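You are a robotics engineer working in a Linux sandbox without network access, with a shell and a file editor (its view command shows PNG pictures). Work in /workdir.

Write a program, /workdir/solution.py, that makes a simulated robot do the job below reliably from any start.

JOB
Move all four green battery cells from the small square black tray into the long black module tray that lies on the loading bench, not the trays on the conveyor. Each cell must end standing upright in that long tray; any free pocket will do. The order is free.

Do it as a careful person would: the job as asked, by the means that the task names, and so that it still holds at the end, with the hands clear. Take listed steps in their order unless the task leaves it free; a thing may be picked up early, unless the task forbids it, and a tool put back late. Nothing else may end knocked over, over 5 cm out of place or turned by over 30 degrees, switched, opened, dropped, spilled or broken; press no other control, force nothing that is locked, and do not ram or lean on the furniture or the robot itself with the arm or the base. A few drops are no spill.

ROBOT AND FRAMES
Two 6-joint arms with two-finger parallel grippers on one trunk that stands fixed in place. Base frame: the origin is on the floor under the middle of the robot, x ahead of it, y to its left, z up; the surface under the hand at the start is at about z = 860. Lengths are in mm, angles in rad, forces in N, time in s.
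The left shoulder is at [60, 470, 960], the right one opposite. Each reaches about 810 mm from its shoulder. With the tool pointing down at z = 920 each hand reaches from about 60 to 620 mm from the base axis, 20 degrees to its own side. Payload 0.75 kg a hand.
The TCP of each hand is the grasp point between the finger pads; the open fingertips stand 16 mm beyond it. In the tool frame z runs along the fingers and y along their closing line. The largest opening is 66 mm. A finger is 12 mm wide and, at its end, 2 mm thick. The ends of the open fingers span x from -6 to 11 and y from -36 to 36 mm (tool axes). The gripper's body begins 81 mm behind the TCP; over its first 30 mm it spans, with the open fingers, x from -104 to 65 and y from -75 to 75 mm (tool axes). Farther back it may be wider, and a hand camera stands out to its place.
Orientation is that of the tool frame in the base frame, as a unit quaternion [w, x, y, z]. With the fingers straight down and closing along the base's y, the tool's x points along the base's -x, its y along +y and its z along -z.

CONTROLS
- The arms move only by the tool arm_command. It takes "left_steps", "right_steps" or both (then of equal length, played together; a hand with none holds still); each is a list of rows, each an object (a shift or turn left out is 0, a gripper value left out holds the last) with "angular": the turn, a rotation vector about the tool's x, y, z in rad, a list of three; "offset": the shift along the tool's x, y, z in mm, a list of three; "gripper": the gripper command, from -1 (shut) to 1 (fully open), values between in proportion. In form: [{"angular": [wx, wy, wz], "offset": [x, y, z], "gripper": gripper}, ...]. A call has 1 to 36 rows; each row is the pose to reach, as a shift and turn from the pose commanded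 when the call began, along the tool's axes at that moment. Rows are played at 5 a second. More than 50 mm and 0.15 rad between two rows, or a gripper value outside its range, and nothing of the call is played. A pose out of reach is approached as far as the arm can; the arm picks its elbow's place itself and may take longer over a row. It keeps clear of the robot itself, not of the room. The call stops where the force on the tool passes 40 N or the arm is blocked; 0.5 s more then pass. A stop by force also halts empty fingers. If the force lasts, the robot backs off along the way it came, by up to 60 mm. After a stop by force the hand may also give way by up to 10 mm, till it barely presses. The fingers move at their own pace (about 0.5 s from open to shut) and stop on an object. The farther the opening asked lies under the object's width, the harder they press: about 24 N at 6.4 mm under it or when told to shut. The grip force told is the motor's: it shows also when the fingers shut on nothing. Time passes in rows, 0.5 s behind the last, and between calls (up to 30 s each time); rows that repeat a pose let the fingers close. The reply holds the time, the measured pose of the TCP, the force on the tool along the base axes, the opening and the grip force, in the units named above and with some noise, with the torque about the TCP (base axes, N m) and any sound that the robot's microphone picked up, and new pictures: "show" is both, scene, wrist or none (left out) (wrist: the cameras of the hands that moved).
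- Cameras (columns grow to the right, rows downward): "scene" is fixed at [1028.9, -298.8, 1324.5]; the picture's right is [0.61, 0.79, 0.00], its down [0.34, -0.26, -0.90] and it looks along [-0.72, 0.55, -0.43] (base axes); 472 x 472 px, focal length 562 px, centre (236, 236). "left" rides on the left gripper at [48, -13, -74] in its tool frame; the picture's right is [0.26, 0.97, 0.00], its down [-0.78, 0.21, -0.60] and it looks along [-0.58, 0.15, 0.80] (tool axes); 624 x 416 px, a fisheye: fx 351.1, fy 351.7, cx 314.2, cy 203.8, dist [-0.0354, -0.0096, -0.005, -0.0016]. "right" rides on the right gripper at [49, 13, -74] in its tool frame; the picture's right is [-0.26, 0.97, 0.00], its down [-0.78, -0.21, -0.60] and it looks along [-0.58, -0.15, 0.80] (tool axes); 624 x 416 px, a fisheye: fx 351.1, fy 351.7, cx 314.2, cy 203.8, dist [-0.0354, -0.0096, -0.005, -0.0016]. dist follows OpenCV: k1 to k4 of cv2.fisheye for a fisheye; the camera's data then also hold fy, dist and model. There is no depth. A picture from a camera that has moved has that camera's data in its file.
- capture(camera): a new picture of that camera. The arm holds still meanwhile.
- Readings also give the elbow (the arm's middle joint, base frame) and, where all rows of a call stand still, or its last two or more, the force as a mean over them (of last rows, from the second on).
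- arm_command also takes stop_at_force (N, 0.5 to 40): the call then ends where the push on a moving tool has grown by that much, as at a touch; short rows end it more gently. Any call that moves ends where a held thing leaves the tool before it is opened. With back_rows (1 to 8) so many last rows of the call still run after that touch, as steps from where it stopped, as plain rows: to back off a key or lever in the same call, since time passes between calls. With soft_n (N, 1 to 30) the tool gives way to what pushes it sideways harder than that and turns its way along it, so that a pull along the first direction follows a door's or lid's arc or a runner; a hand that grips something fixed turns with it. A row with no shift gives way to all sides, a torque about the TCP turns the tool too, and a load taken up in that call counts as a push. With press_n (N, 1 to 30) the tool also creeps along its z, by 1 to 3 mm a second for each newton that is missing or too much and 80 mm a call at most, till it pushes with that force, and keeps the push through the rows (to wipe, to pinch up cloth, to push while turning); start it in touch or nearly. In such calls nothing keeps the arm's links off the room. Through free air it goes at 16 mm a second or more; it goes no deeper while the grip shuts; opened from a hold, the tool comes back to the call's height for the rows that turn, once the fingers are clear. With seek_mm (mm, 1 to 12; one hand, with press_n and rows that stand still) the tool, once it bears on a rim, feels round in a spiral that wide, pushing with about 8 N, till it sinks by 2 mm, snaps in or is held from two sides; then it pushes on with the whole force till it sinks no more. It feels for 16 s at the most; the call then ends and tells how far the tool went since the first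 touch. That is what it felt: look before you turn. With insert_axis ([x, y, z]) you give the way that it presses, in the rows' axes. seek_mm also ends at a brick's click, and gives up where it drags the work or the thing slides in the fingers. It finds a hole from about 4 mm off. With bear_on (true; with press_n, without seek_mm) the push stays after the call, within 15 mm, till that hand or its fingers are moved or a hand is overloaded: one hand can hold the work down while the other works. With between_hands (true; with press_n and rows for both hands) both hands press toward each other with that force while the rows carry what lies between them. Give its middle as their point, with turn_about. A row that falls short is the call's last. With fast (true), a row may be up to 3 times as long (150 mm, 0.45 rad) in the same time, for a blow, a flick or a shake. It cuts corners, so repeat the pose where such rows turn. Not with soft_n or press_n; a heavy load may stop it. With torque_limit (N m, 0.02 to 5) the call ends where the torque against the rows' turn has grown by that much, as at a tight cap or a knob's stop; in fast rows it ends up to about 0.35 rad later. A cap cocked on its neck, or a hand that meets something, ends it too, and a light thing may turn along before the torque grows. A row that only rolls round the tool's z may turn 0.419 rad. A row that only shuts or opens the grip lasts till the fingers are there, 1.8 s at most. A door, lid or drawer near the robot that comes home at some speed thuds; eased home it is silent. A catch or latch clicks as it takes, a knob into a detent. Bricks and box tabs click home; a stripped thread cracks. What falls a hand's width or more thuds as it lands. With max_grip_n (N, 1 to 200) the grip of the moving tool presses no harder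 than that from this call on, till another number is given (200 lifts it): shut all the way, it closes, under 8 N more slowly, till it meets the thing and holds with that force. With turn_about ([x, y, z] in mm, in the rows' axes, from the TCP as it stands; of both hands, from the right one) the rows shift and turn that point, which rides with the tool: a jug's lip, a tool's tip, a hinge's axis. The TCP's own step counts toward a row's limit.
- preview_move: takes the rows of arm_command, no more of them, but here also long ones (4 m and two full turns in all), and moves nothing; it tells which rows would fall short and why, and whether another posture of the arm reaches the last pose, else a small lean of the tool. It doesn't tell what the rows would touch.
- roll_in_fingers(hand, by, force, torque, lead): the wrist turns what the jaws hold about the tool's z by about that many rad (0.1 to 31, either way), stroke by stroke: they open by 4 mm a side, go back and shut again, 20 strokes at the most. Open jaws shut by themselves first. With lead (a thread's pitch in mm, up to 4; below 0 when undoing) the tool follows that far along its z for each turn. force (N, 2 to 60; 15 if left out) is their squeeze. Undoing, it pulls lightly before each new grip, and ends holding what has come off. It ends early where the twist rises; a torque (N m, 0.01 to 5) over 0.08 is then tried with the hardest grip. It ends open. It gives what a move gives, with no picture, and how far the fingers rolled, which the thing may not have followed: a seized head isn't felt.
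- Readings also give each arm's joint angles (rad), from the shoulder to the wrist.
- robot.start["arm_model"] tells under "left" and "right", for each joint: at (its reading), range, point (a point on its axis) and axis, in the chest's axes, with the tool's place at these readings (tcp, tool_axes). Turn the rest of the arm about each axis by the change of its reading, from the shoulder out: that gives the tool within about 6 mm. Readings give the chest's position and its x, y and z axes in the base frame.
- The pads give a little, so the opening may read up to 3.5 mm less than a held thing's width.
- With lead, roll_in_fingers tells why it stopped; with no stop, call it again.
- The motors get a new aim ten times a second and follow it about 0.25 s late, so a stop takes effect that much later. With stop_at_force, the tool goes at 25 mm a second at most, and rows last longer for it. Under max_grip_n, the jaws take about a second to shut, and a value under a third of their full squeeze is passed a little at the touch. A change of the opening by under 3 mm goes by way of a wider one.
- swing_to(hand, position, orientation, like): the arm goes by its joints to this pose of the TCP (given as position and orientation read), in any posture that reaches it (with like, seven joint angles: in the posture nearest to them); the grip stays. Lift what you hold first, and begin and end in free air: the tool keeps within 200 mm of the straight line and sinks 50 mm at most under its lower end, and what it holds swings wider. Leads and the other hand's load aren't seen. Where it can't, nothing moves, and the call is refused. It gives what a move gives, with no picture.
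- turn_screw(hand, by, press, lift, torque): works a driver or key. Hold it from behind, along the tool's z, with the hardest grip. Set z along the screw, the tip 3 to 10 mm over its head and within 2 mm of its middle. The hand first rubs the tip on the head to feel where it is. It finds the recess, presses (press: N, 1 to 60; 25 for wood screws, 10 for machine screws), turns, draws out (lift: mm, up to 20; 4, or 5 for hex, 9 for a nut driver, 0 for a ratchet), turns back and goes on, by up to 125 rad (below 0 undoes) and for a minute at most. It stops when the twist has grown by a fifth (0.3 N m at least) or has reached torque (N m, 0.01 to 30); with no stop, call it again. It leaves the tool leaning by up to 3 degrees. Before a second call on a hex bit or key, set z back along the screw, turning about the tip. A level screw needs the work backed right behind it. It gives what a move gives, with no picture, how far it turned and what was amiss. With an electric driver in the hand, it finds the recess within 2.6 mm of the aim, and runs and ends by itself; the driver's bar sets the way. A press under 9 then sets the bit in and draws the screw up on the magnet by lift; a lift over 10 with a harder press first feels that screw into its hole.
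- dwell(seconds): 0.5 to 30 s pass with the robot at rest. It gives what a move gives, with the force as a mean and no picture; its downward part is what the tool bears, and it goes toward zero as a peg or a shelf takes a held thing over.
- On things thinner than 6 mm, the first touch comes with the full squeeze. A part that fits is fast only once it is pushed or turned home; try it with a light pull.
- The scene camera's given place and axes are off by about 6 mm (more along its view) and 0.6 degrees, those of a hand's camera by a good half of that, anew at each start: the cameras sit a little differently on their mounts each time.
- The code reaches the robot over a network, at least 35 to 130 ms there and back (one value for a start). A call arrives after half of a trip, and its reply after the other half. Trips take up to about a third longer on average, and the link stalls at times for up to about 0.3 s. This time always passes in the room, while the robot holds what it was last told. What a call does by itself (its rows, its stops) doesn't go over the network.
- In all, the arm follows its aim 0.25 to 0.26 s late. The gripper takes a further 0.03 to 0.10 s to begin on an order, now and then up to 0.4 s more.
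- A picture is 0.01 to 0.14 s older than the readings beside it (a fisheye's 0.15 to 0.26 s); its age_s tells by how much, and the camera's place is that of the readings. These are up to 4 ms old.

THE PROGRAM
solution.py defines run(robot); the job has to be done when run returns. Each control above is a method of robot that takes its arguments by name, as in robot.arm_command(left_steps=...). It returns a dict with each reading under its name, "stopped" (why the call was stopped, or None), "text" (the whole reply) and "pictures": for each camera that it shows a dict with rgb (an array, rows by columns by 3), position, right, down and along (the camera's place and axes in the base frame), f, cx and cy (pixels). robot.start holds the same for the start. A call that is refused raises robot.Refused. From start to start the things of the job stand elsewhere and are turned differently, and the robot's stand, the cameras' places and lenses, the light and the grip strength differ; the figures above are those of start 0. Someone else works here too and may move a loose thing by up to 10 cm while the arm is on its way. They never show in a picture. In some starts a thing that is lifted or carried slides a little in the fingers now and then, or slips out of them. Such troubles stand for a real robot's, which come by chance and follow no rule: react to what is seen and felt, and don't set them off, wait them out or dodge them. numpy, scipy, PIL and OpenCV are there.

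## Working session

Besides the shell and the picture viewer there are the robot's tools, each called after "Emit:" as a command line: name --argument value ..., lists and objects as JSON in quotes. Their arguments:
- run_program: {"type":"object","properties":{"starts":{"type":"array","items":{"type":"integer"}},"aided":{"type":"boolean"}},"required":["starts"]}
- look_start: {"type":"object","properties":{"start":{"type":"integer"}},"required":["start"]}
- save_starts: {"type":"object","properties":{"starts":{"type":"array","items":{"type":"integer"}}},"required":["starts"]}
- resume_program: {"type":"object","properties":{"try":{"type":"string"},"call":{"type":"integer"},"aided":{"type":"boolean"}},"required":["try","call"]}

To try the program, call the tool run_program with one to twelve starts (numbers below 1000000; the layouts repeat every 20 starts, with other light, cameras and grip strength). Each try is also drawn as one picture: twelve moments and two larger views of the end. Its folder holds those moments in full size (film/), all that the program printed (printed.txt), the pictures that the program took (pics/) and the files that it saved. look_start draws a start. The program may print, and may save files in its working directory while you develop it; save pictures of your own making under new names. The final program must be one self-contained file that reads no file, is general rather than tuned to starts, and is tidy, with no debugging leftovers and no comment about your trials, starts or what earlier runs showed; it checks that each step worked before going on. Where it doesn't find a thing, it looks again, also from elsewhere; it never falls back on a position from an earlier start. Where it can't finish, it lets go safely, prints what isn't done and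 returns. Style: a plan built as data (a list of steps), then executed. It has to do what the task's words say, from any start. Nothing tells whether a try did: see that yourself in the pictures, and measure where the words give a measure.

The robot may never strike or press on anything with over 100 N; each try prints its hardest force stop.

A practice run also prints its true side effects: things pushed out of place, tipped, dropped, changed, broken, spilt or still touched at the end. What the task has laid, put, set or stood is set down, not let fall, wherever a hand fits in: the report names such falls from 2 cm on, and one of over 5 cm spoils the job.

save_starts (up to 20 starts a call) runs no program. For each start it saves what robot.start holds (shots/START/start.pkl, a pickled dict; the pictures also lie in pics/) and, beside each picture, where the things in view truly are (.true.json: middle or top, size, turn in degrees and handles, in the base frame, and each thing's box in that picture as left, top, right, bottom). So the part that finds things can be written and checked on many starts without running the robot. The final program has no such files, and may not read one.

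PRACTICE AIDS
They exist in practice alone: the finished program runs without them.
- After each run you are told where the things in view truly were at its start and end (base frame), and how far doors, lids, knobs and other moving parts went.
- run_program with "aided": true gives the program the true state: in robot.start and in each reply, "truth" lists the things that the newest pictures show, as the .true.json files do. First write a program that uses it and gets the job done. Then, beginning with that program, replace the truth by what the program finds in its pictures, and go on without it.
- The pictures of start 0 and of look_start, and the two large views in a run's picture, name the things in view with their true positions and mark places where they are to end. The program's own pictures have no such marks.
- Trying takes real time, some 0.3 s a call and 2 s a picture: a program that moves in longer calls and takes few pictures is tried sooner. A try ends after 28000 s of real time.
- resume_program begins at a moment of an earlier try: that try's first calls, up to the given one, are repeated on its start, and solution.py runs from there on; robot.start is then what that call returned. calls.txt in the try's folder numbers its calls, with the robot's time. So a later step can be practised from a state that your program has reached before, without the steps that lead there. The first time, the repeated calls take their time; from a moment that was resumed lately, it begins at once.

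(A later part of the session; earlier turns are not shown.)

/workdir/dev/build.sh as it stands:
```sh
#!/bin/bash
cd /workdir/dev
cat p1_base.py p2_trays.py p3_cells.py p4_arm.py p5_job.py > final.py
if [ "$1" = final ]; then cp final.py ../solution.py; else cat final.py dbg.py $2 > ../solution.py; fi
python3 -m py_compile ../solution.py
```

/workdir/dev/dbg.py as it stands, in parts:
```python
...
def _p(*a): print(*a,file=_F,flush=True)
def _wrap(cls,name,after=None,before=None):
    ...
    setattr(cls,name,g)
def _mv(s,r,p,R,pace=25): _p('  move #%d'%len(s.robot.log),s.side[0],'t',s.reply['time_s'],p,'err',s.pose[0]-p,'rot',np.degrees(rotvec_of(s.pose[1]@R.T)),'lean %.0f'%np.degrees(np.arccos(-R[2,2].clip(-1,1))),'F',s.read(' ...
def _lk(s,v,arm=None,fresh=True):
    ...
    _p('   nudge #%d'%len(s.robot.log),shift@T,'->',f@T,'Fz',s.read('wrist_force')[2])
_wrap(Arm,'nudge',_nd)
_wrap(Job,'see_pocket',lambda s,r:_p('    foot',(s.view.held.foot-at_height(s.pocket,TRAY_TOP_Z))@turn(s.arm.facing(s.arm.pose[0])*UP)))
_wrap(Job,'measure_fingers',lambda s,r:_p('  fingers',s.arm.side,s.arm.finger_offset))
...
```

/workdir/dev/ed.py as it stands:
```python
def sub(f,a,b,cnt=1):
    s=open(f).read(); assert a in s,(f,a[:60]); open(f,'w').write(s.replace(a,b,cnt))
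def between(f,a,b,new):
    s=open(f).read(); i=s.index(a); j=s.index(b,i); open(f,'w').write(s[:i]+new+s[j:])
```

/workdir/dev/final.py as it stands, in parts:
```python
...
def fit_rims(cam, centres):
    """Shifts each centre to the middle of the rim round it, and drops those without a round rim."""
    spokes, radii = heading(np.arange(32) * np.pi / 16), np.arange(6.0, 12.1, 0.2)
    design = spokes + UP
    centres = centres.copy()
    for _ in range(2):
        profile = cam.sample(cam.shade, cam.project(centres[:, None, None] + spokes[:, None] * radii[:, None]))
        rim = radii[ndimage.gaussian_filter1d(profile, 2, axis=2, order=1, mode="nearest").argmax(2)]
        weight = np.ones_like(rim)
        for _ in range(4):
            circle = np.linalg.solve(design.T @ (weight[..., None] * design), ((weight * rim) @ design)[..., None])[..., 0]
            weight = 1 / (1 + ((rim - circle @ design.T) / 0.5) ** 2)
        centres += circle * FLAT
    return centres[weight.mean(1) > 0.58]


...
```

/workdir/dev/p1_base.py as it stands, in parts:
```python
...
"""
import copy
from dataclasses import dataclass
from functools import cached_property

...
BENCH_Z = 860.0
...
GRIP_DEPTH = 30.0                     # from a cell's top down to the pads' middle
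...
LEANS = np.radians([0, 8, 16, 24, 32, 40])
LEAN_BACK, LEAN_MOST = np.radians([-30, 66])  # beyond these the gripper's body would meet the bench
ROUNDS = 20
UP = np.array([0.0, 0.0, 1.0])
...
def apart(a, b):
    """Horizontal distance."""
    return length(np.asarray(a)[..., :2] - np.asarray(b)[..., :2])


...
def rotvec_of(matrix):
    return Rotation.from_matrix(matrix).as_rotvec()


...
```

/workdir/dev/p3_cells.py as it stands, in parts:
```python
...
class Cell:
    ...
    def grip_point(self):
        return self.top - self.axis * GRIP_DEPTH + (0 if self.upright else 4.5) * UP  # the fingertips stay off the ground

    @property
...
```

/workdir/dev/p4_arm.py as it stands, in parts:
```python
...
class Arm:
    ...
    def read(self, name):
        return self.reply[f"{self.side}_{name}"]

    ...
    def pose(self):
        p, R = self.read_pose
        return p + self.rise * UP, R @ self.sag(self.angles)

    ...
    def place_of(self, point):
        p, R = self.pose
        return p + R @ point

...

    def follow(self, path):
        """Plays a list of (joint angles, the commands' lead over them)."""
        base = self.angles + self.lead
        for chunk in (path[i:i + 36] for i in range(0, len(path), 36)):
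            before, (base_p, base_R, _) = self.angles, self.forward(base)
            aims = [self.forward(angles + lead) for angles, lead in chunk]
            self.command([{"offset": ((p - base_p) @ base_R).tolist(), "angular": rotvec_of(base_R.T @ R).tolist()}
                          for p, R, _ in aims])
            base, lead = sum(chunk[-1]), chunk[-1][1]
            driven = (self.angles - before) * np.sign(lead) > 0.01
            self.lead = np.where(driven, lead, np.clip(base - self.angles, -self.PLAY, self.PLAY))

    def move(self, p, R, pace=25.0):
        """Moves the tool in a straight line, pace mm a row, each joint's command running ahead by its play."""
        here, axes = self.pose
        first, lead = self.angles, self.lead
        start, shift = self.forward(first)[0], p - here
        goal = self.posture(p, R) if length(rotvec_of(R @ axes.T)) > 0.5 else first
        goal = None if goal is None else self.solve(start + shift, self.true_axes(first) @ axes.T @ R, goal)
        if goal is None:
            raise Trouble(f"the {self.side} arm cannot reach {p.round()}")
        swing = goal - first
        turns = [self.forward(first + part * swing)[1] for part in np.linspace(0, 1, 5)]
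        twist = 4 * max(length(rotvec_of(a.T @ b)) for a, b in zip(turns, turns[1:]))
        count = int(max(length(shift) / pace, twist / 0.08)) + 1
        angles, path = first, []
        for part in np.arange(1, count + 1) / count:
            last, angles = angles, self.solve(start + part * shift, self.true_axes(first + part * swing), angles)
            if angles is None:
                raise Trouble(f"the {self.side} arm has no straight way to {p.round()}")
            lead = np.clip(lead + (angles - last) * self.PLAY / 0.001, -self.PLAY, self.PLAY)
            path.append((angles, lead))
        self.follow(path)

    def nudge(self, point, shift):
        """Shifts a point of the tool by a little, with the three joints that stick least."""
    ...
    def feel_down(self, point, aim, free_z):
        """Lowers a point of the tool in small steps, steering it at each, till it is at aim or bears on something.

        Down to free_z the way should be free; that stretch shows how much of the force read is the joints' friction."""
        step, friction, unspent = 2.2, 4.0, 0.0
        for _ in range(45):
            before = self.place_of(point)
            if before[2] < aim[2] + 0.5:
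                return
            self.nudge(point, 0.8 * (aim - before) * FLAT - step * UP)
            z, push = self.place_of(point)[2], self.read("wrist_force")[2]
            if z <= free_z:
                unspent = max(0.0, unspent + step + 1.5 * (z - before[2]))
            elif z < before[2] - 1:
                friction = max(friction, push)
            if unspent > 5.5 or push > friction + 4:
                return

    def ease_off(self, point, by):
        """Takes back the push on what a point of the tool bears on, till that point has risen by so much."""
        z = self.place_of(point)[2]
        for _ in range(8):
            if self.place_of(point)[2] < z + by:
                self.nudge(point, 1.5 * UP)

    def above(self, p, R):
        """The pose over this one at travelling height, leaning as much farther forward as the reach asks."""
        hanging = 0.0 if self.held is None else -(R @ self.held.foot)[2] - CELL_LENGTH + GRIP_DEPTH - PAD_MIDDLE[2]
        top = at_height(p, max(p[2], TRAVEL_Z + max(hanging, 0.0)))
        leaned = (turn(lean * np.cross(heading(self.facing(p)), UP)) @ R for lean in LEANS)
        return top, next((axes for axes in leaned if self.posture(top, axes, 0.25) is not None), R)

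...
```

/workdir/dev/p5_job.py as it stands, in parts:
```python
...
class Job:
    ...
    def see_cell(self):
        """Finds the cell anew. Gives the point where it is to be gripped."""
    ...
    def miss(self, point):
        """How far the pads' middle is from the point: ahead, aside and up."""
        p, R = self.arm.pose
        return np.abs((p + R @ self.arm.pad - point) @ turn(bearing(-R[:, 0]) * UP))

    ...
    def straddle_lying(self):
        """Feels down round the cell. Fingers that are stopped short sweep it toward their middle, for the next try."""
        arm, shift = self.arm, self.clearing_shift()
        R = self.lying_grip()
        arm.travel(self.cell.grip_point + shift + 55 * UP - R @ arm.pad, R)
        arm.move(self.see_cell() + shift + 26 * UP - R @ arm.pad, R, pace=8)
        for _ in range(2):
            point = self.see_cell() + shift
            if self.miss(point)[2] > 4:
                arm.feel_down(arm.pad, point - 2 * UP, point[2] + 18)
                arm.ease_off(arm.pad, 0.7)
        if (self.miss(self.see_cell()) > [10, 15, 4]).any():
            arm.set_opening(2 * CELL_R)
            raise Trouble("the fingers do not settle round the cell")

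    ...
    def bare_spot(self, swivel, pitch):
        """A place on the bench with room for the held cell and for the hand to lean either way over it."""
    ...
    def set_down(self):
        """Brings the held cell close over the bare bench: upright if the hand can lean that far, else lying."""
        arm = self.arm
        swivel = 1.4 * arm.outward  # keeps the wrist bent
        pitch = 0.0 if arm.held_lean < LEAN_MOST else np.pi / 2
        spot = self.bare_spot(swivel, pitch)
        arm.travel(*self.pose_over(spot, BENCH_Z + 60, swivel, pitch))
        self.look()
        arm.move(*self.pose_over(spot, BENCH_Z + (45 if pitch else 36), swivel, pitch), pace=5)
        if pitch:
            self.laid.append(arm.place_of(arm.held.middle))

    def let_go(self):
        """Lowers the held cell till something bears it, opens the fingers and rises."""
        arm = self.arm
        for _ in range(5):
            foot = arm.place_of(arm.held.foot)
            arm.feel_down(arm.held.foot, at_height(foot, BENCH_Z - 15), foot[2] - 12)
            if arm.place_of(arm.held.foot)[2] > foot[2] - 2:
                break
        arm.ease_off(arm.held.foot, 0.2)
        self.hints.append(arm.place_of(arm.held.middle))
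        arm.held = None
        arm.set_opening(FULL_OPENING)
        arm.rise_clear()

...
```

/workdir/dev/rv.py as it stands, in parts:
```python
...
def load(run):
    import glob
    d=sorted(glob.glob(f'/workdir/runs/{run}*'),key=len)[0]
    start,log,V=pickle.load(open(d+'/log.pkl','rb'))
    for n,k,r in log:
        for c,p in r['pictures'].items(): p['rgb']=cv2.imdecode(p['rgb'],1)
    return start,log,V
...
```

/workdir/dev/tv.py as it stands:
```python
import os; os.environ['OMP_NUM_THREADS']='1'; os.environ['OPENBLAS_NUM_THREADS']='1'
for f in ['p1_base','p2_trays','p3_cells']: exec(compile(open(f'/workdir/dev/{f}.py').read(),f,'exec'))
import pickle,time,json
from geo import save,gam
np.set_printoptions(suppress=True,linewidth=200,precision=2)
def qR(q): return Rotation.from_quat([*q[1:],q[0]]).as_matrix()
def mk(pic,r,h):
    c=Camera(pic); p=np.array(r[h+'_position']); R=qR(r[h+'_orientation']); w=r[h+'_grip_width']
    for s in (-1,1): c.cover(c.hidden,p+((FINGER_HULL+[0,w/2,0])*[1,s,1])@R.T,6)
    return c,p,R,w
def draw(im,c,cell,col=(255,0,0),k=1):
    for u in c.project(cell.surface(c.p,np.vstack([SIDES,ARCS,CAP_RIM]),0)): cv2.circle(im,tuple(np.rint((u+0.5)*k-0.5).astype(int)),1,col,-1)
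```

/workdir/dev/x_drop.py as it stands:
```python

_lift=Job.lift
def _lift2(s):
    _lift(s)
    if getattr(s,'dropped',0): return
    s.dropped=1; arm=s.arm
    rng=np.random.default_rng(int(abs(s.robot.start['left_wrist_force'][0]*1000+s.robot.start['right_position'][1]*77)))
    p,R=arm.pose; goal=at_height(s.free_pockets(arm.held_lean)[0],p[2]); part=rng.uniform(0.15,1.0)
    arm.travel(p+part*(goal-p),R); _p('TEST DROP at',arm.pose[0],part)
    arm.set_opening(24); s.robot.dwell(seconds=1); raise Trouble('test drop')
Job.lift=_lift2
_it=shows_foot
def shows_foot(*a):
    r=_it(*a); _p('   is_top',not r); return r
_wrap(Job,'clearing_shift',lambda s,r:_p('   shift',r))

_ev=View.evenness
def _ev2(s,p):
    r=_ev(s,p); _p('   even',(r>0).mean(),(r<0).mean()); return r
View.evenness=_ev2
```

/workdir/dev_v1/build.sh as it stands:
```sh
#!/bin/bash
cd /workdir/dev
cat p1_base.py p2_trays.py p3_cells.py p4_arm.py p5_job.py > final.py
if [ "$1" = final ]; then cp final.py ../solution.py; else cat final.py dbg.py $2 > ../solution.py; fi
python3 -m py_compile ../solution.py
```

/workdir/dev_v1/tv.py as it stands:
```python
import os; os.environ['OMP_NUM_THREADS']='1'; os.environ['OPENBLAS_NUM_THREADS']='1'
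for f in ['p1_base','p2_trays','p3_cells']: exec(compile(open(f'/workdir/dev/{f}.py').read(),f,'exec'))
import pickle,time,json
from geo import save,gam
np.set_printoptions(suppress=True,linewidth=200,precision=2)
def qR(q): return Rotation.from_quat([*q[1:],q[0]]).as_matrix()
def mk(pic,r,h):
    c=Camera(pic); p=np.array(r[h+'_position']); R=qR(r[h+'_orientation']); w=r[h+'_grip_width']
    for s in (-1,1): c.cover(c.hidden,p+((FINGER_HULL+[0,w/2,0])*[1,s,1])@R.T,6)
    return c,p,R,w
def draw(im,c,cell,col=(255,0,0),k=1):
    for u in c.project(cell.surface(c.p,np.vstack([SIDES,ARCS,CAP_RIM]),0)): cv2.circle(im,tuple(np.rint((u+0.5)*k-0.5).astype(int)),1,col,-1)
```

```bash
cd /workdir/dev && export OMP_NUM_THREADS=1 OPENBLAS_NUM_THREADS=1 && cut -c1-150 /workdir/runs/014_start9/trace.txt | grep -B14 -A12 "left the tool"; grep -E "^ *(62[4-9]|630)\b" /workdir/runs/014_start9/calls.txt | cut -c1-300; ./build.sh dbg x_drop.py
```

```text
   nudge #616 [ 0.9  0.5 -2.2] -> [ 545.6 -404.2  883.8] Fz 5.4
   nudge #617 [ 0.3  0.4 -2.2] -> [ 544.9 -404.4  880.6] Fz 5.2
   nudge #618 [ 0.7  0.2 -2.2] -> [ 546.7 -404.   879.6] Fz 5.5
   nudge #619 [-0.4  0.6 -2.2] -> [ 546.2 -404.2  877.6] Fz 5.8
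   nudge #620 [-0.1  0.4 -2.2] -> [ 544.8 -405.1  874.8] Fz 4.5
   nudge #621 [-0.3 -0.5 -2.2] -> [ 543.8 -405.3  873.5] Fz 6.0
   nudge #622 [ 0.3 -0.7 -2.2] -> [ 544.6 -405.1  871.7] Fz 6.0
   nudge #623 [-0.1 -0.5 -2.2] -> [ 546.2 -404.8  869.6] Fz 16.1
  look #624 r 0 {} rise -5.6 [ 5.4  1.4 -1. ]
    cells [ 331.9 -591.4  866.7] -0.01/0.88;
  look #625 r 0 {} rise -5.6 [ 5.4  1.4 -1. ]
    cells [ 331.8 -591.5  866.6] -0.01/0.86;
LIFT
  move #627 r t 1016.0 [ 334.6 -594.1  897.6] err [-1.3  2.3 -2. ] rot [0.4 0.5 0.1] lean 6 F [2.0, -0.4, -11.7]
!! TROUBLE the right arm was stopped: stopped in row 7 (right hand): the held thing left the tool; the commanded pose is now the measured one
PLAN
SURVEY
  move #631 r t 1023.4 [ 281.2 -567.8 1060. ] err [-0.8 -0.6 -2.9] rot [ 0.   0.3 -0.2] lean 0 F [3.8, -0.1, -8.8]
  look #632 r 0 {} rise -5.6 [ 5.4  1.4 -1. ]
    cells [ 335.9 -582.6  870.3] -0.07/0.88;
  move #633 r t 1029.0 [ 511.5 -247.9 1060. ] err [  0.6  -0.9 -10.9] rot [-1.   0.8 -0.1] lean 8 F [-19.4, -8.1, -9.5]
  look #634 r 69 {'long': [612.0, -69.0]} rise -5.5 [ 5.4  1.4 -1. ]
    cells [ 552.5 -154.   898.5] 1.00/0.83; [ 612.1 -253.8  898.5] 1.00/0.86; [544.3 -79.1 898.5] 1.00/0.89;
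EXECUTE
FIND [ 335.9 -582.6  870.3]
  move #636 r t 1035.9 [ 298.  -567.1 1020. ] err [1.5 2.4 2.4] rot [ 1.1 -0.8  0.2] lean 0 F [12.0, -4.3, 2.0]
  look #637 r 0 {} rise -5.5 [ 5.4  1.4 -1. ]
624 1010.9 s arm_command
625 1012.0 s arm_command
626 1013.9 s arm_command
627 1016.0 s arm_command
628 1018.4 s arm_command
629 1020.0 s arm_command
630 1020.1 s capture
```

Emit:
run_program --starts '[3,4,9,2,7,8,10,13]'

```text
start 3: the program ran to its end; ended at 553 s after 350 calls; force stops 0; side effects: none; picture: runs/015_start3/film.png
truly, at the start (base frame, mm): green battery cell middle [367.0, -33.0, 898.0], turned 180.0 degrees; module tray top [515.0, -94.0, 866.0], turned -180.0 degrees; green battery cell middle [243.0, -33.0, 898.0], turned 180.0 degrees; green battery cell middle [356.0, -155.0, 898.0], turned -180.0 degrees; green battery cell middle [233.0, -156.0, 898.0], turned 180.0 degrees; spare tray middle [310.0, -94.0, 870.0], turned 180.0 degrees; module tray middle [515.0, -94.0, 870.0], turned -180.0 degrees; kitchen scale tare button middle [709.0, 55.0, 879.0], slid to -0.0 (shut 0.0, open 2.0)
truly, at the end (base frame, mm): green battery cell middle [540.0, -280.0, 898.0], turned 147.0 degrees; module tray top [515.0, -94.0, 866.0], turned 180.0 degrees; green battery cell middle [468.0, -206.0, 898.0], turned 145.0 degrees; green battery cell middle [479.0, -279.0, 898.0], turned 158.0 degrees; green battery cell middle [478.0, -131.0, 898.0], turned -133.0 degrees; charger start button middle [655.0, -416.0, 904.0], slid to -0.0 (shut 0.0, open 4.0); spare tray middle [308.0, -97.0, 870.0], turned -180.0 degrees; charger mode switch middle [712.0, -429.0, 912.0], turned to 0.0 degrees (shut -60.0, open 60.0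)
truly, parts that move: kitchen scale tare button slides from 0 (shut) to 2 (open) mm: -0 at the start, -0 to -0 on the way, -0 at the end; charger start button slides from 0 (shut) to 4 (open) mm: -0 at the start, -0 to -0 on the way, -0 at the end; charger mode switch turns from -60 (shut) to 60 (open) degrees: 0 at the start, 0 to 0 on the way, 0 at the end; scan button slides from 0 (shut) to 4 (open) mm: -0 at the start, -0 to -0 on the way, -0 at the end; charger lid turns from 0 (shut) to 100 (open) degrees: 100 at the start, 100 to 100 on the way, 100 at the end; charger right contact pin slides from 0 (shut) to 4 (open) mm: -0 at the start, -0 to -0 on the way, -0 at the end; charger left contact pin slides from 0 (shut) to 4 (open) mm: -0 at the start, -0 to -0 on the way, -0 at the end
Trouble: test drop
All 4 cells stand in the long tray.

start 4: the program ran to its end; ended at 395 s after 244 calls; force stops 0; side effects: near cell tipped; near cell on the floor; near cell was dropped, not set down; picture: runs/015_start4/film.png
truly, at the start (base frame, mm): green battery cell middle [367.0, -76.0, 898.0], turned 180.0 degrees; module tray top [515.0, -137.0, 866.0], turned -180.0 degrees; green battery cell middle [243.0, -76.0, 898.0], turned 180.0 degrees; green battery cell middle [356.0, -198.0, 898.0], turned -180.0 degrees; green battery cell middle [233.0, -199.0, 898.0], turned 180.0 degrees; spare tray middle [310.0, -137.0, 870.0], turned 180.0 degrees; module tray middle [515.0, -137.0, 870.0], turned -180.0 degrees; charger start button middle [655.0, -416.0, 904.0], slid to -0.0 (shut 0.0, open 4.0); charger mode switch middle [712.0, -429.0, 912.0], turned to 0.0 degrees (shut -60.0, open 60.0); marker pen middle [730.0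, -250.0, 869.0], turned -96.0 degrees; charger lid middle [767.0, -525.0, 1004.0], turned to 100.0 degrees (shut 0.0, open 100.0); kitchen scale tare button middle [709.0, 55.0, 879.0], slid to -0.0 (shut 0.0, open 2.0)
truly, at the end (base frame, mm): green battery cell middle [479.0, -223.0, 898.0], turned 159.0 degrees; module tray top [515.0, -137.0, 866.0], turned 180.0 degrees; green battery cell middle [521.0, -322.0, 898.0], turned 132.0 degrees; green battery cell middle [468.0, -298.0, 898.0], turned 145.0 degrees; spare tray middle [308.0, -142.0, 870.0], turned -180.0 degrees; charger start button middle [655.0, -416.0, 904.0], slid to -0.0 (shut 0.0, open 4.0); charger mode switch middle [712.0, -429.0, 912.0], turned to 0.0 degrees (shut -60.0, open 60.0); module tray middle [515.0, -137.0, 870.0], turned 180.0 degrees
truly, parts that move: charger start button slides from 0 (shut) to 4 (open) mm: -0 at the start, -0 to -0 on the way, -0 at the end; charger mode switch turns from -60 (shut) to 60 (open) degrees: 0 at the start, 0 to 0 on the way, 0 at the end; charger lid turns from 0 (shut) to 100 (open) degrees: 100 at the start, 100 to 100 on the way, 100 at the end; kitchen scale tare button slides from 0 (shut) to 2 (open) mm: -0 at the start, -0 to -0 on the way, -0 at the end; scan button slides from 0 (shut) to 4 (open) mm: -0 at the start, -0 to -0 on the way, -0 at the end; charger right contact pin slides from 0 (shut) to 4 (open) mm: -0 at the start, -0 to -0 on the way, -0 at the end; charger left contact pin slides from 0 (shut) to 4 (open) mm: -0 at the start, -0 to -0 on the way, -0 at the end
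Trouble: test drop
Not done: only 3 of the 4 cells were last seen standing in the long tray.

start 9: the program ran to its end; ended at 1387 s after 838 calls; force stops 1, the hardest at 47 N; side effects: none; picture: runs/015_start9/film.png
truly, at the start (base frame, mm): green battery cell middle [417.0, -70.0, 898.0], turned 180.0 degrees; module tray top [611.0, -67.0, 866.0], turned 180.0 degrees; green battery cell middle [293.0, -70.0, 898.0], turned 180.0 degrees; green battery cell middle [406.0, -193.0, 898.0], turned -180.0 degrees; green battery cell middle [282.0, -193.0, 898.0], turned 180.0 degrees; spare tray middle [360.0, -131.0, 870.0], turned 180.0 degrees; module tray middle [611.0, -67.0, 870.0], turned 180.0 degrees
truly, at the end (base frame, mm): green battery cell middle [542.0, -178.0, 898.0], turned 162.0 degrees; module tray top [610.0, -68.0, 866.0], turned 180.0 degrees; green battery cell middle [634.0, -252.0, 898.0], turned 139.0 degrees; green battery cell middle [553.0, -104.0, 898.0], turned -54.0 degrees; green battery cell middle [572.0, -252.0, 898.0], turned 145.0 degrees; spare tray middle [357.0, -133.0, 870.0], turned 180.0 degrees; charger start button middle [705.0, -466.0, 904.0], slid to -0.0 (shut 0.0, open 4.0)
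truly, parts that move: charger start button slides from 0 (shut) to 4 (open) mm: -0 at the start, -0 to -0 on the way, -0 at the end; kitchen scale tare button slides from 0 (shut) to 2 (open) mm: -0 at the start, -0 to -0 on the way, -0 at the end; scan button slides from 0 (shut) to 4 (open) mm: -0 at the start, -0 to -0 on the way, -0 at the end; charger mode switch turns from -60 (shut) to 60 (open) degrees: 0 at the start, 0 to 0 on the way, 0 at the end; charger lid turns from 0 (shut) to 100 (open) degrees: 100 at the start, 100 to 100 on the way, 100 at the end; charger right contact pin slides from 0 (shut) to 4 (open) mm: -0 at the start, -0 to -0 on the way, -0 at the end; charger left contact pin slides from 0 (shut) to 4 (open) mm: -0 at the start, -0 to -0 on the way, -0 at the end
Trouble: test drop
Trouble: the right arm was stopped: stopped in row 4 (right hand): the force on the tool passed its limit at 47 N (the readings are from after the stop); the commanded pose is now the measured one
Trouble: the right arm was stopped: stopped in row 3 (right hand): the held thing left the tool; the commanded pose is now the measured one
Trouble: the right arm was stopped: stopped in row 1 (right hand): the held thing left the tool; the commanded pose is now the measured one
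Trouble: the right arm was stopped: stopped in row 7 (right hand): the held thing left the tool; the commanded pose is now the measured one
All 4 cells stand in the long tray.

start 2: the program ran to its end; ended at 519 s after 342 calls; force stops 0; side effects: none; picture: runs/015_start2/film.png
truly, at the start (base frame, mm): green battery cell middle [367.0, 260.0, 898.0], turned 180.0 degrees; module tray top [515.0, 199.0, 866.0], turned -180.0 degrees; green battery cell middle [243.0, 260.0, 898.0], turned 180.0 degrees; green battery cell middle [356.0, 138.0, 898.0], turned -180.0 degrees; green battery cell middle [233.0, 137.0, 898.0], turned 180.0 degrees; spare tray middle [310.0, 199.0, 870.0], turned 180.0 degrees; module tray middle [515.0, 199.0, 870.0], turned -180.0 degrees
truly, at the end (base frame, mm): green battery cell middle [509.0, 385.0, 898.0], turned 146.0 degrees; module tray top [515.0, 199.0, 866.0], turned -180.0 degrees; green battery cell middle [468.0, 335.0, 898.0], turned -149.0 degrees; green battery cell middle [478.0, 261.0, 898.0], turned -159.0 degrees; green battery cell middle [468.0, 187.0, 898.0], turned -151.0 degrees; spare tray middle [307.0, 205.0, 870.0], turned -180.0 degrees; module tray middle [515.0, 199.0, 870.0], turned -180.0 degrees; charger start button middle [655.0, -316.0, 904.0], slid to -0.0 (shut 0.0, open 4.0)
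truly, parts that move: charger start button slides from 0 (shut) to 4 (open) mm: -0 at the start, -0 to -0 on the way, -0 at the end; kitchen scale tare button slides from 0 (shut) to 2 (open) mm: -0 at the start, -0 to -0 on the way, -0 at the end; scan button slides from 0 (shut) to 4 (open) mm: -0 at the start, -0 to -0 on the way, -0 at the end
Trouble: test drop
All 4 cells stand in the long tray.

start 7: the program ran to its end; ended at 605 s after 375 calls; force stops 0; side effects: none; picture: runs/015_start7/film.png
truly, at the start (base frame, mm): green battery cell middle [467.0, 176.0, 898.0], turned 180.0 degrees; module tray top [615.0, 115.0, 866.0], turned 180.0 degrees; green battery cell middle [343.0, 176.0, 898.0], turned 180.0 degrees; green battery cell middle [456.0, 53.0, 898.0], turned -180.0 degrees; green battery cell middle [333.0, 53.0, 898.0], turned 180.0 degrees; spare tray middle [410.0, 115.0, 870.0], turned 180.0 degrees; module tray middle [615.0, 115.0, 870.0], turned 180.0 degrees
truly, at the end (base frame, mm): green battery cell middle [548.0, 102.0, 898.0], turned -53.0 degrees; module tray top [615.0, 115.0, 866.0], turned 180.0 degrees; green battery cell middle [589.0, 300.0, 898.0], turned -151.0 degrees; green battery cell middle [558.0, 177.0, 898.0], turned -165.0 degrees; green battery cell middle [621.0, 226.0, 898.0], turned -146.0 degrees; spare tray middle [408.0, 117.0, 870.0], turned 180.0 degrees
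truly, parts that move: kitchen scale tare button slides from 0 (shut) to 2 (open) mm: -0 at the start, -0 to -0 on the way, -0 at the end; scan button slides from 0 (shut) to 4 (open) mm: -0 at the start, -0 to -0 on the way, -0 at the end
Trouble: test drop
All 4 cells stand in the long tray.

start 8: the program ran to its end; ended at 561 s after 348 calls; force stops 0; side effects: none; picture: runs/015_start8/film.png
truly, at the start (base frame, mm): green battery cell middle [417.0, 107.0, 898.0], turned 180.0 degrees; module tray top [565.0, 46.0, 866.0], turned 180.0 degrees; green battery cell middle [293.0, 107.0, 898.0], turned 180.0 degrees; green battery cell middle [406.0, -16.0, 898.0], turned -180.0 degrees; green battery cell middle [283.0, -16.0, 898.0], turned 180.0 degrees; spare tray middle [360.0, 46.0, 870.0], turned 180.0 degrees; module tray middle [565.0, 46.0, 870.0], turned 180.0 degrees; kitchen scale tare button middle [759.0, 205.0, 879.0], slid to -0.0 (shut 0.0, open 2.0)
truly, at the end (base frame, mm): green battery cell middle [550.0, 156.0, 898.0], turned 29.0 degrees; module tray top [565.0, 46.0, 866.0], turned 180.0 degrees; green battery cell middle [540.0, 231.0, 898.0], turned -150.0 degrees; green battery cell middle [498.0, 182.0, 898.0], turned -159.0 degrees; green battery cell middle [508.0, 108.0, 898.0], turned -153.0 degrees; sponge middle [450.0, -870.0, 976.0]
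truly, parts that move: kitchen scale tare button slides from 0 (shut) to 2 (open) mm: -0 at the start, -0 to -0 on the way, -0 at the end; scan button slides from 0 (shut) to 4 (open) mm: -0 at the start, -0 to -0 on the way, -0 at the end; charger start button slides from 0 (shut) to 4 (open) mm: -0 at the start, -0 to -0 on the way, -0 at the end; charger mode switch turns from -60 (shut) to 60 (open) degrees: 0 at the start, 0 to 0 on the way, 0 at the end
Trouble: test drop
All 4 cells stand in the long tray.

start 10: the program ran to its end; ended at 578 s after 366 calls; force stops 0; side effects: none; picture: runs/015_start10/film.png
truly, at the start (base frame, mm): green battery cell middle [367.0, 218.0, 898.0], turned 180.0 degrees; module tray top [536.0, 195.0, 866.0], turned 176.0 degrees; green battery cell middle [243.0, 218.0, 898.0], turned 180.0 degrees; green battery cell middle [356.0, 96.0, 898.0], turned -180.0 degrees; green battery cell middle [233.0, 95.0, 898.0], turned 180.0 degrees; spare tray middle [310.0, 157.0, 870.0], turned 180.0 degrees; charger start button middle [655.0, -366.0, 904.0], slid to -0.0 (shut 0.0, open 4.0); module tray middle [536.0, 195.0, 870.0], turned 176.0 degrees; charger mode switch middle [712.0, -379.0, 912.0], turned to 0.0 degrees (shut -60.0, open 60.0); charger lid middle [767.0, -475.0, 1004.0], turned to 100.0 degrees (shut 0.0, open 100.0)
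truly, at the end (base frame, mm): green battery cell middle [503.0, 383.0, 898.0], turned -153.0 degrees; module tray top [536.0, 195.0, 866.0], turned 176.0 degrees; green battery cell middle [498.0, 160.0, 898.0], turned 82.0 degrees; green battery cell middle [492.0, 235.0, 898.0], turned -159.0 degrees; green battery cell middle [508.0, 309.0, 898.0], turned -136.0 degrees; spare tray middle [307.0, 160.0, 870.0], turned -180.0 degrees; charger start button middle [655.0, -366.0, 904.0], slid to -0.0 (shut 0.0, open 4.0); module tray middle [536.0, 195.0, 870.0], turned 176.0 degrees
truly, parts that move: charger start button slides from 0 (shut) to 4 (open) mm: -0 at the start, -0 to -0 on the way, -0 at the end; charger mode switch turns from -60 (shut) to 60 (open) degrees: 0 at the start, 0 to 0 on the way, 0 at the end; charger lid turns from 0 (shut) to 100 (open) degrees: 100 at the start, 100 to 100 on the way, 100 at the end; kitchen scale tare button slides from 0 (shut) to 2 (open) mm: -0 at the start, -0 to -0 on the way, -0 at the end; scan button slides from 0 (shut) to 4 (open) mm: -0 at the start, -0 to -0 on the way, -0 at the end
Trouble: test drop
All 4 cells stand in the long tray.

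start 13: the program ran to its end; ended at 351 s after 237 calls; force stops 0; side effects: none; picture: runs/015_start13/film.png
truly, at the start (base frame, mm): green battery cell middle [367.0, 154.0, 898.0], turned 180.0 degrees; module tray top [515.0, 93.0, 866.0], turned -180.0 degrees; green battery cell middle [243.0, 154.0, 898.0], turned 180.0 degrees; green battery cell middle [356.0, 32.0, 898.0], turned -180.0 degrees; green battery cell middle [233.0, 31.0, 898.0], turned 180.0 degrees; spare tray middle [310.0, 93.0, 870.0], turned 180.0 degrees; module tray middle [515.0, 93.0, 870.0], turned -180.0 degrees; kitchen scale tare button middle [709.0, 105.0, 879.0], slid to -0.0 (shut 0.0, open 2.0); marker pen middle [730.0, -200.0, 869.0], turned -96.0 degrees
truly, at the end (base frame, mm): green battery cell middle [469.0, 278.0, 898.0], turned -165.0 degrees; module tray top [515.0, 93.0, 866.0], turned -180.0 degrees; green battery cell middle [478.0, 205.0, 898.0], turned -151.0 degrees; green battery cell middle [530.0, 279.0, 898.0], turned -145.0 degrees; green battery cell middle [468.0, 130.0, 898.0], turned -150.0 degrees; charger start button middle [655.0, -366.0, 904.0], slid to -0.0 (shut 0.0, open 4.0); spare tray middle [309.0, 95.0, 870.0], turned 180.0 degrees
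truly, parts that move: kitchen scale tare button slides from 0 (shut) to 2 (open) mm: -0 at the start, -0 to -0 on the way, -0 at the end; charger mode switch turns from -60 (shut) to 60 (open) degrees: 0 at the start, 0 to 0 on the way, 0 at the end; charger start button slides from 0 (shut) to 4 (open) mm: -0 at the start, -0 to -0 on the way, -0 at the end; scan button slides from 0 (shut) to 4 (open) mm: -0 at the start, -0 to -0 on the way, -0 at the end
Trouble: test drop
All 4 cells stand in the long tray.
```

```bash
cd /workdir/dev && cut -c1-160 /workdir/runs/015_start9/trace.txt | grep -B13 -A1 "TROUBLE the"
```

```text
   nudge #244 [-0.7  0.1 -2.2] -> [ 380.9 -421.5  878.7] Fz 5.7
   nudge #245 [ 0.   0.3 -2.2] -> [ 379.9 -421.6  877. ] Fz 5.2
   nudge #246 [ 0.4  0.  -2.2] -> [ 382.2 -421.8  874.8] Fz 6.6
   nudge #247 [-1.7 -0.1 -2.2] -> [ 378.2 -421.8  871.3] Fz 5.4
   nudge #248 [ 1.4 -0.2 -2.2] -> [ 380.  -421.7  868.7] Fz 5.5
   nudge #249 [ 0.1 -0.1 -2.2] -> [ 380.3 -421.7  868.1] Fz 6.6
   nudge #250 [ 0.  -0.  -2.2] -> [ 381.  -421.7  865.3] Fz 8.2
   nudge #251 [-0.2  0.3 -2.2] -> [ 381.7 -421.9  865. ] Fz 12.7
   nudge #252 [ 0.   0.  -2.2] -> [ 382.4 -421.9  864. ] Fz 14.9
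   nudge #253 [-0.7 -0.  -2.2] -> [ 382.7 -421.9  863.7] Fz 17.6
   nudge #254 [-0.8  0.  -2.2] -> [ 383.  -422.   861.9] Fz 21.2
   nudge #255 [-1.1  0.1 -2.2] -> [ 383.1 -421.9  861.8] Fz 24.2
   nudge #256 [-1.   0.2 -2.2] -> [ 383.5 -421.9  861.7] Fz 29.3
!! TROUBLE the right arm was stopped: stopped in row 4 (right hand): the force on the tool passed its limit at 47 N (the readings are from after the stop); the 
PLAN
--
   nudge #319 [-0.4 -0.5 -2.2] -> [ 403.4 -455.4  877.6] Fz 5.1
   nudge #320 [-0.2 -0.3 -2.2] -> [ 401.5 -455.5  874.5] Fz 4.3
   nudge #321 [ 0.9 -0.5 -2.2] -> [ 401.2 -455.7  873.3] Fz 9.4
   nudge #322 [ 0.7 -0.8 -2.2] -> [ 402.5 -455.5  873.4] Fz 18.7
   nudge #323 [0.  0.  1.5] -> [ 401.9 -455.6  873.6] Fz 6.7
   nudge #324 [0.  0.  1.5] -> [ 402.2 -455.4  873.6] Fz 2.7
   nudge #325 [0.  0.  1.5] -> [ 401.6 -455.5  875.1] Fz 0.1
  look #326 r 0 {} rise -4.7 [ 5.1  1.4 -0.5]
    cells [ 334.5 -506.4  869. ] -0.03/0.91;
  look #327 r 0 {} rise -4.7 [ 5.1  1.4 -0.5]
    cells [ 334.4 -506.5  868.9] -0.03/0.91;
LIFT
  move #329 r t 527.0 [ 336.4 -509.1  902.9] err [ 0.2 -1.3 -1.6] rot [-0.1  0.   0.3] lean 27 F [1.2, 0.7, -11.0]
!! TROUBLE the right arm was stopped: stopped in row 3 (right hand): the held thing left the tool; the commanded pose is now the measured one
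  move #332 r t 531.6 [ 336.9 -510.5 1000. ] err [-1.5 -0.1 -6.6] rot [ 0.1  1.1 -0.5] lean 26 F [2.1, -1.7, -8.5]
--
   nudge #358 [ 0.   0.2 -2.2] -> [ 399.9 -455.5  881.6] Fz 6.6
   nudge #359 [ 0.1  0.4 -2.2] -> [ 397.  -456.1  879.2] Fz 4.9
   nudge #360 [ 0.6 -0.7 -2.2] -> [ 399.7 -455.6  877.2] Fz 4.9
   nudge #361 [ 0.1  0.3 -2.2] -> [ 398.3 -456.   875.2] Fz 4.8
   nudge #362 [-0.  -0.4 -2.2] -> [ 398.9 -455.8  873.9] Fz 10.7
   nudge #363 [0.  0.  1.5] -> [ 398.7 -455.9  874. ] Fz 0.9
   nudge #364 [0.  0.  1.5] -> [ 397.  -456.   875.6] Fz -0.7
  look #365 r 0 {} rise -4.7 [ 5.2  1.3 -0.5]
    cells [ 332.9 -504.8  869.4] -0.03/0.91;
  look #366 r 0 {} rise -4.7 [ 5.2  1.3 -0.5]
    cells [ 332.9 -504.8  869.5] -0.04/0.91;
LIFT
  move #368 r t 592.8 [ 334.  -507.6  903.4] err [-2.8  0.2 -1.7] rot [-0.3  0.1 -0. ] lean 26 F [1.8, -0.9, -10.4]
!! TROUBLE the right arm was stopped: stopped in row 1 (right hand): the held thing left the tool; the commanded pose is now the measured one
  move #371 r t 597.3 [ 332.5 -507.6 1000. ] err [-1.  -0.1 -5.9] rot [ 0.   0.6 -0.3] lean 26 F [1.7, -1.8, -9.9]
--
   nudge #625 [-0.   0.3 -2.2] -> [ 390.3 -456.5  881.8] Fz 6.0
   nudge #626 [-0.2 -0.  -2.2] -> [ 391.1 -456.4  880.6] Fz 5.5
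   nudge #627 [-0.6  0.2 -2.2] -> [ 388.8 -456.7  877.9] Fz 5.1
   nudge #628 [ 0.4 -0.3 -2.2] -> [ 387.8 -456.8  874.8] Fz 4.6
   nudge #629 [ 0.9 -0.5 -2.2] -> [ 389.7 -456.4  873.3] Fz 11.1
   nudge #630 [0.  0.  1.5] -> [ 387.6 -456.7  873.8] Fz -0.6
   nudge #631 [0.  0.  1.5] -> [ 386.6 -456.8  874.3] Fz -1.5
  look #632 r 0 {} rise -5.4 [ 5.   1.4 -0.5]
    cells [ 327.  -502.1  868.6] -0.03/0.91;
  look #633 r 0 {} rise -5.4 [ 5.   1.4 -0.5]
    cells [ 326.9 -502.1  868.5] -0.03/0.91;
LIFT
  move #635 r t 1038.8 [ 327.2 -504.9  902.3] err [-1.3  0.3 -1.2] rot [-0.2  0.1 -0.3] lean 26 F [1.1, -1.1, -10.8]
!! TROUBLE the right arm was stopped: stopped in row 7 (right hand): the held thing left the tool; the commanded pose is now the measured one
PLAN
```

```bash
cd /workdir/dev && export OMP_NUM_THREADS=1 OPENBLAS_NUM_THREADS=1 && cut -c1-160 /workdir/runs/015_start9/trace.txt | grep -v nudge | awk '/LYING_GRIP/{f=1} f' | grep -E "^[A-Z!]|held|is_top|shift" | head -90; python3 - <<'EOF'
exec(open('/workdir/dev/rv.py').read().split("if __name__")[0])
for run in ('015_start9','014_start9','015_start3','015_start2','015_start7'):
    start,log,V=load(run)
    print(run,[ (i+1,r['right_grip_width'] if 'right_steps' in k else r['left_grip_width'],r['right_grasp_force'] if 'right_steps' in k else r['left_grasp_force']) for i,(n,k,r) in enumerate(log) if n=='arm_command' and list(k.values())[0][0].get('gripper')==-1])
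start,log,V=load('015_start9')
for i in (328,329,330,367,368,369,634,635,636): print(i,log[i-1][2]['right_grip_width'],log[i-1][2]['right_grasp_force'],log[i-1][2]['right_position'],log[i-1][2]['text'][-200:] if log[i-1][2]['stopped'] else '')
EOF
```

```text
LYING_GRIP
   is_top True
LIFT
  look #224 r 26 {'square': [354.0, -126.0]} rise -3.8 [ 6.3  1.4 -0.5] held [ 5.  -0.7  4.3] [-57.3   0.3] 0.83
SET_DOWN
  look #227 r 32 {'square': [369.0, -130.0]} rise -5.1 [ 5.8  0.9 -0.5] held [ 4.4 -0.3  4.3] [-57.3   0.4] 0.85
  look #229 r 0 {} rise -5.1 [ 5.8  0.9 -0.5] held [ 4.8 -0.3  4.7] [-57.3   0.4] 0.83
  look #232 r 0 {} rise -5.1 [ 5.8  0.9 -0.5] held [ 4.5 -0.3  5.4] [-57.2   0. ] 0.86
LET_GO
!! TROUBLE the right arm was stopped: stopped in row 4 (right hand): the force on the tool passed its limit at 47 N (the readings are from after the stop); the 
PLAN
EXECUTE
LIFT
  look #260 r 0 {} rise -5.1 [ 5.8  0.9 -0.5] held [ 4.9 -0.1  2.5] [-57.2  -0.2] 0.79
SET_DOWN
  look #262 r 26 {'square': [368.0, -130.0]} rise -4.7 [ 5.7  0.9 -0.5] held [ 4.6 -0.2  2.5] [-57.2  -0.3] 0.83
  look #264 r 0 {} rise -4.7 [ 5.7  0.9 -0.5] held [4.7 0.2 2.6] [-57.2  -0.3] 0.80
  look #267 r 0 {} rise -4.7 [ 5.7  0.9 -0.5] held [ 4.8 -0.1  2.3] [-57.2  -0.2] 0.79
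LET_GO
PLAN
SURVEY
EXECUTE
FIND [ 328.6 -496.1  869.8]
GRASP
   shift [0. 0. 0.]
LYING_GRIP
   is_top False
LIFT
!! TROUBLE the right arm was stopped: stopped in row 3 (right hand): the held thing left the tool; the commanded pose is now the measured one
PLAN
SURVEY
EXECUTE
FIND [ 326.8 -491.7  868.4]
GRASP
   shift [0. 0. 0.]
LYING_GRIP
   is_top False
LIFT
!! TROUBLE the right arm was stopped: stopped in row 1 (right hand): the held thing left the tool; the commanded pose is now the measured one
PLAN
SURVEY
EXECUTE
FIND [ 274.3 -499.6  867.6]
GRASP
   shift [0. 0. 0.]
LYING_GRIP
   is_top False
LIFT
  look #412 r 0 {} rise -4.8 [ 5.   1.4 -0.5] held [-0.9  0.   5.5] [-57.2  -0.3] 0.80
SET_DOWN
  look #414 r 29 {'square': [368.0, -130.0]} rise -4.4 [ 5.7  1.  -0.5] held [-1.2 -0.1  5.7] [-57.2  -0.3] 0.82
  look #416 r 0 {} rise -4.4 [ 5.7  1.  -0.5] held [-1.  -0.1  5.9] [-57.3  -0.2] 0.77
  look #419 r 0 {} rise -4.4 [ 5.7  1.  -0.5] held [-1.   0.   5.9] [-57.3  -0.2] 0.77
LET_GO
PLAN
SURVEY
EXECUTE
FIND [ 321.2 -496.7  869.2]
GRASP
   shift [0. 0. 0.]
LYING_GRIP
   is_top False
LIFT
  look #490 r 0 {} rise -5.0 [ 5.1  1.3 -0.5] held [-0.9 -0.5  6. ] [-52.5   0.1] 0.85
SET_DOWN
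  look #492 r 27 {'square': [368.0, -130.0]} rise -4.1 [ 5.8  1.  -0.5] held [-1.1 -0.3  6.1] [-52.1   0.2] 0.86
  look #494 r 0 {} rise -4.1 [ 5.8  1.  -0.5] held [-1.5 -0.4 10.3] [-51.8   0. ] 0.89
  look #497 r 0 {} rise -4.1 [ 5.8  1.  -0.5] held [-2.3 -0.5 12.4] [-51.1   0. ] 0.88
LET_GO
PLAN
SURVEY
EXECUTE
FIND [ 318.9 -492.7  868.7]
GRASP
   shift [0. 0. 0.]
LYING_GRIP
   is_top False
LIFT
  look #569 r 0 {} rise -5.4 [ 5.   1.3 -0.5] held [-0.8 -0.5  6. ] [-52.3   0.8] 0.91
SET_DOWN
  look #571 r 26 {'square': [367.0, -130.0]} rise -4.4 [ 5.7  1.1 -0.6] held [-0.9 -0.   6.4] [-52.    0.6] 0.86
  look #573 r 0 {} rise -4.4 [ 5.7  1.1 -0.6] held [-0.7 -0.3  6.2] [-51.9   0.6] 0.88
  look #576 r 0 {} rise -4.4 [ 5.7  1.1 -0.6] held [-1.  -0.6  6.1] [-52.2   0.5] 0.88
LET_GO
PLAN
SURVEY
EXECUTE
FIND [ 321.1 -490.9  869.2]
GRASP
   shift [0. 0. 0.]
015_start9 [(19, 17.1, 21.3), (48, 17.1, 21.2), (92, 17.1, 20.9), (143, 17.1, 20.6), (221, 17.3, 20.5), (328, 17.1, 20.2), (367, 17.1, 21.0), (409, 16.9, 21.3), (487, 17.1, 20.7), (566, 17.1, 20.5), (634, 17.1, 20.9), (673, 17.1, 21.0), (742, 17.3, 20.8), (795, 16.9, 21.3)]
014_start9 [(19, 17.1, 21.3), (46, 17.3, 21.7), (90, 17.1, 21.1), (161, 17.1, 21.0), (252, 17.1, 20.6), (326, 20.3, 0.1), (362, 17.3, 20.4), (398, 20.5, 0.0), (434, 22.6, 0.0), (469, 17.3, 20.6), (536, 22.2, 0.0), (572, 17.3, 21.0), (626, 16.9, 21.4), (661, 17.1, 21.3), (728, 17.3, 20.6), (795, 17.3, 20.6), (830, 16.9, 21.3), (866, 21.9, 0.0), (902, 26.8, 0.3), (938, 17.1, 20.9), (1007, 20.1, 0.0)]
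015_start3 [(21, 17.0, 33.5), (44, 17.0, 32.9), (84, 17.0, 32.6), (121, 16.7, 33.2), (183, 17.0, 32.6), (254, 17.0, 33.1), (308, 17.0, 33.1)]
015_start2 [(17, 17.1, 21.2), (40, 17.1, 20.9), (78, 17.1, 21.1), (116, 17.1, 20.4), (177, 17.1, 20.8), (250, 17.1, 20.9), (296, 17.1, 21.1)]
015_start7 [(21, 16.8, 32.9), (44, 16.8, 33.1), (85, 17.2, 33.4), (126, 17.2, 33.4), (191, 16.8, 32.8), (273, 16.8, 33.1), (335, 16.8, 33.0)]
328 17.1 20.2 [336.4, -509.1, 882.6] 
329 18.2 0.1 [336.6, -510.4, 906.0] 
330 0.0 16.3 [336.8, -511.1, 924.5] t axes: [[1.0, 0.0, 0.0], [0.0, 1.0, 0.0], [0.0, 0.0, 1.0]]
stops so far: 1, the hardest at 47 N
stopped in row 3 (right hand): the held thing left the tool; the commanded pose is now the measured one
367 17.1 21.0 [334.0, -507.6, 883.1] 
368 0.0 16.3 [331.2, -507.4, 906.4] 
369 0.0 16.4 [332.5, -508.0, 909.8] t axes: [[1.0, 0.0, 0.0], [0.0, 1.0, 0.0], [0.0, 0.0, 1.0]]
stops so far: 1, the hardest at 47 N
stopped in row 1 (right hand): the held thing left the tool; the commanded pose is now the measured one
634 17.1 20.9 [327.2, -504.9, 882.7] 
635 17.1 20.9 [325.9, -504.6, 906.5] 
636 0.0 16.4 [327.0, -505.4, 995.3] t axes: [[1.0, 0.0, 0.0], [0.0, 1.0, 0.0], [0.0, 0.0, 1.0]]
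stops so far: 1, the hardest at 47 N
stopped in row 7 (right hand): the held thing left the tool; the commanded pose is now the measured one
```

```bash
cd /workdir/dev && export OMP_NUM_THREADS=1 OPENBLAS_NUM_THREADS=1 && cat x_fric.py | head -40; grep -h "nudge" /workdir/runs/01[2-5]*/trace.txt /workdir/runs/009*/trace.txt | python3 -c "
import sys,re,numpy as np
F=[]
for l in sys.stdin:
    m=re.search(r'\[(.*)\] -> \[(.*)\] Fz (\S+)',l); s=m[1].split(); p=list(map(float,m[2].split()))
    if float(s[2])<0 and (3<p[2]<40 or p[2]>905): F.append(float(m[3]))
print(len(F),np.percentile(F,[0,1,50,99,99.9,100]))"
```

```text
def run(robot):
    rec=_Rec(robot); rec.views=[]
    job=Job(rec)
    for a in job.arms: job.look(a,fresh=False)
    long=job.trays['long']
    arm=job.arm_for([long.middle]); job.engage(arm)
    pk=job.usable_pockets(long); pk=pk[np.argsort(apart(pk,arm.shoulder))[8]]
    R=tool_axes(arm.facing(pk),0.1)
    arm.travel(at_height(pk,960),R)
    job.look()
    qc=arm.angles.copy(); out=[]
    def go(j,d,rows,pic):
        nonlocal qc
        bp,bR,_=arm.forward(qc); rs=[]
        for k in range(1,rows+1):
            q=qc.copy(); q[j]+=d*k/rows
            p,R,_=arm.forward(q); rs.append({"offset":((p-bp)@bR).tolist(),"angular":rotvec_of(bR.T@R).tolist()})
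        qc=q
        arm.reply=rec.arm_command(**{arm.side+'_steps':rs+rs[-1:]},**({'show':'wrist'} if pic else {}))
        v=None
        if pic:
            v=job.look(fresh=False); t=v.trays.get('long')
            v=(v.cam.p,v.cam.R,t.yaw,t.pockets) if t else None
        out.append((j,d,qc.copy(),arm.angles,arm.read_pose,arm.read('wrist_force'),arm.read('moment'),v))
    for j,st in ((0,.002),(3,.003),(4,.003),(2,.003),(1,.006)):
        for d,n in ((1,5),(-1,9),(1,9),(-1,5)):
            for i in range(n): go(j,d*st,1,j!=1 and n==9)
        for d in (5,-5,5,-5): go(j,d*st,1,False)
        for d in (5,-5,5,-5): go(j,d*st,5,False)
    _pk.dump((arm.side,out),open('fric.pkl','wb'))
876 [-9.1    -3.025   4.6    12.     23.1125 24.6   ]
```

```bash
cd /workdir/dev && python3 - <<'EOF'
from ed import *
f='p4_arm.py'
sub(f,'''    def follow(self, path):''','''    def follow(self, path, **options):''')
sub(f,'''                          for p, R, _ in aims])''','''                          for p, R, _ in aims], **options)''')
sub(f,'''    def move(self, p, R, pace=25.0):''','''    def move(self, p, R, pace=25.0, **options):''')
sub(f,'''        self.follow(path)

''','''        self.follow(path, **options)

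    def touch_down(self, p, R):
        """Creeps toward the pose till it is there or touches something."""
        with suppress(Trouble):
            self.move(p, R, pace=2, stop_at_force=8)

''')
between(f,'    def ease_off(','    def above(','')
sub(f,"friction = max(friction, push)","friction = np.clip(push, friction, 12.0)")
sub('p1_base.py','''import copy
''','''import copy
from contextlib import suppress
''')
sub('p1_base.py','np.radians([-30, 66])','np.radians([-33, 66])')
f='p5_job.py'
sub(f,'''            if self.miss(point)[2] > 4:
                arm.feel_down(arm.pad, point - 2 * UP, point[2] + 18)
                arm.ease_off(arm.pad, 0.7)
        if (self.miss(self.see_cell()) > [10, 15, 4]).any():
''','''            if self.miss(point)[2] > 3:
                arm.touch_down(point - 2 * UP - R @ arm.pad, R)
        if (self.miss(self.see_cell()) > [10, 15, 5]).any():
''')
sub(f,"self.see_cell() + shift + 26 * UP","self.see_cell() + shift + 28 * UP")
sub('p3_cells.py','''        return self.top - self.axis * GRIP_DEPTH + (0 if self.upright else 4.5) * UP  # the fingertips stay off the ground
''','''        return self.top - self.axis * GRIP_DEPTH + (0 if self.upright else 2) * UP  # the fingertips stay off the ground
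''')
between(f,'        for _ in range(5):\n            foot = arm.place_of','        self.hints.append(arm.place_of(arm.held.middle))','''        for _ in range(4):
            (p, R), z = arm.pose, arm.place_of(arm.held.foot)[2]
            arm.touch_down(p - (z - BENCH_Z + 15) * UP, R)
            if arm.pose[0][2] > p[2] - 3:
                break
''')
sub(f,'''        spot = self.bare_spot(swivel, pitch)
''','''        spot = next((place for place in self.laid if apart(place, arm.pose[0]) < 45), None)
        if spot is None:
            spot = self.bare_spot(swivel, pitch)
''')
sub('dbg.py',"def _mv(s,r,p,R,pace=25)","def _mv(s,r,p,R,pace=25,**k)")
sub('dbg.py',"_wrap(Arm,'nudge',_nd)","_wrap(Arm,'nudge',_nd)\n_wrap(Arm,'touch_down',lambda s,r,p,R:_p('  touch #%d'%len(s.robot.log),p,'err',s.pose[0]-p,'rot',np.degrees(rotvec_of(s.pose[1]@R.T)),'F',s.read('wrist_force'),s.reply['stopped']))")
EOF
sed -n '/def set_down/,/# -- planning/p' p5_job.py; ./build.sh dbg x_drop.py
```

```text
    def set_down(self):
        """Brings the held cell close over the bare bench: upright if the hand can lean that far, else lying."""
        arm = self.arm
        swivel = 1.4 * arm.outward  # keeps the wrist bent
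        pitch = 0.0 if arm.held_lean < LEAN_MOST else np.pi / 2
        spot = next((place for place in self.laid if apart(place, arm.pose[0]) < 45), None)
        if spot is None:
            spot = self.bare_spot(swivel, pitch)
        arm.travel(*self.pose_over(spot, BENCH_Z + 60, swivel, pitch))
        self.look()
        arm.move(*self.pose_over(spot, BENCH_Z + (45 if pitch else 36), swivel, pitch), pace=5)
        if pitch:
            self.laid.append(arm.place_of(arm.held.middle))

    def let_go(self):
        """Lowers the held cell till something bears it, opens the fingers and rises."""
        arm = self.arm
        for _ in range(4):
            (p, R), z = arm.pose, arm.place_of(arm.held.foot)[2]
            arm.touch_down(p - (z - BENCH_Z + 15) * UP, R)
            if arm.pose[0][2] > p[2] - 3:
                break
        self.hints.append(arm.place_of(arm.held.middle))
        arm.held = None
        arm.set_opening(FULL_OPENING)
        arm.rise_clear()

    # -- planning and running
```

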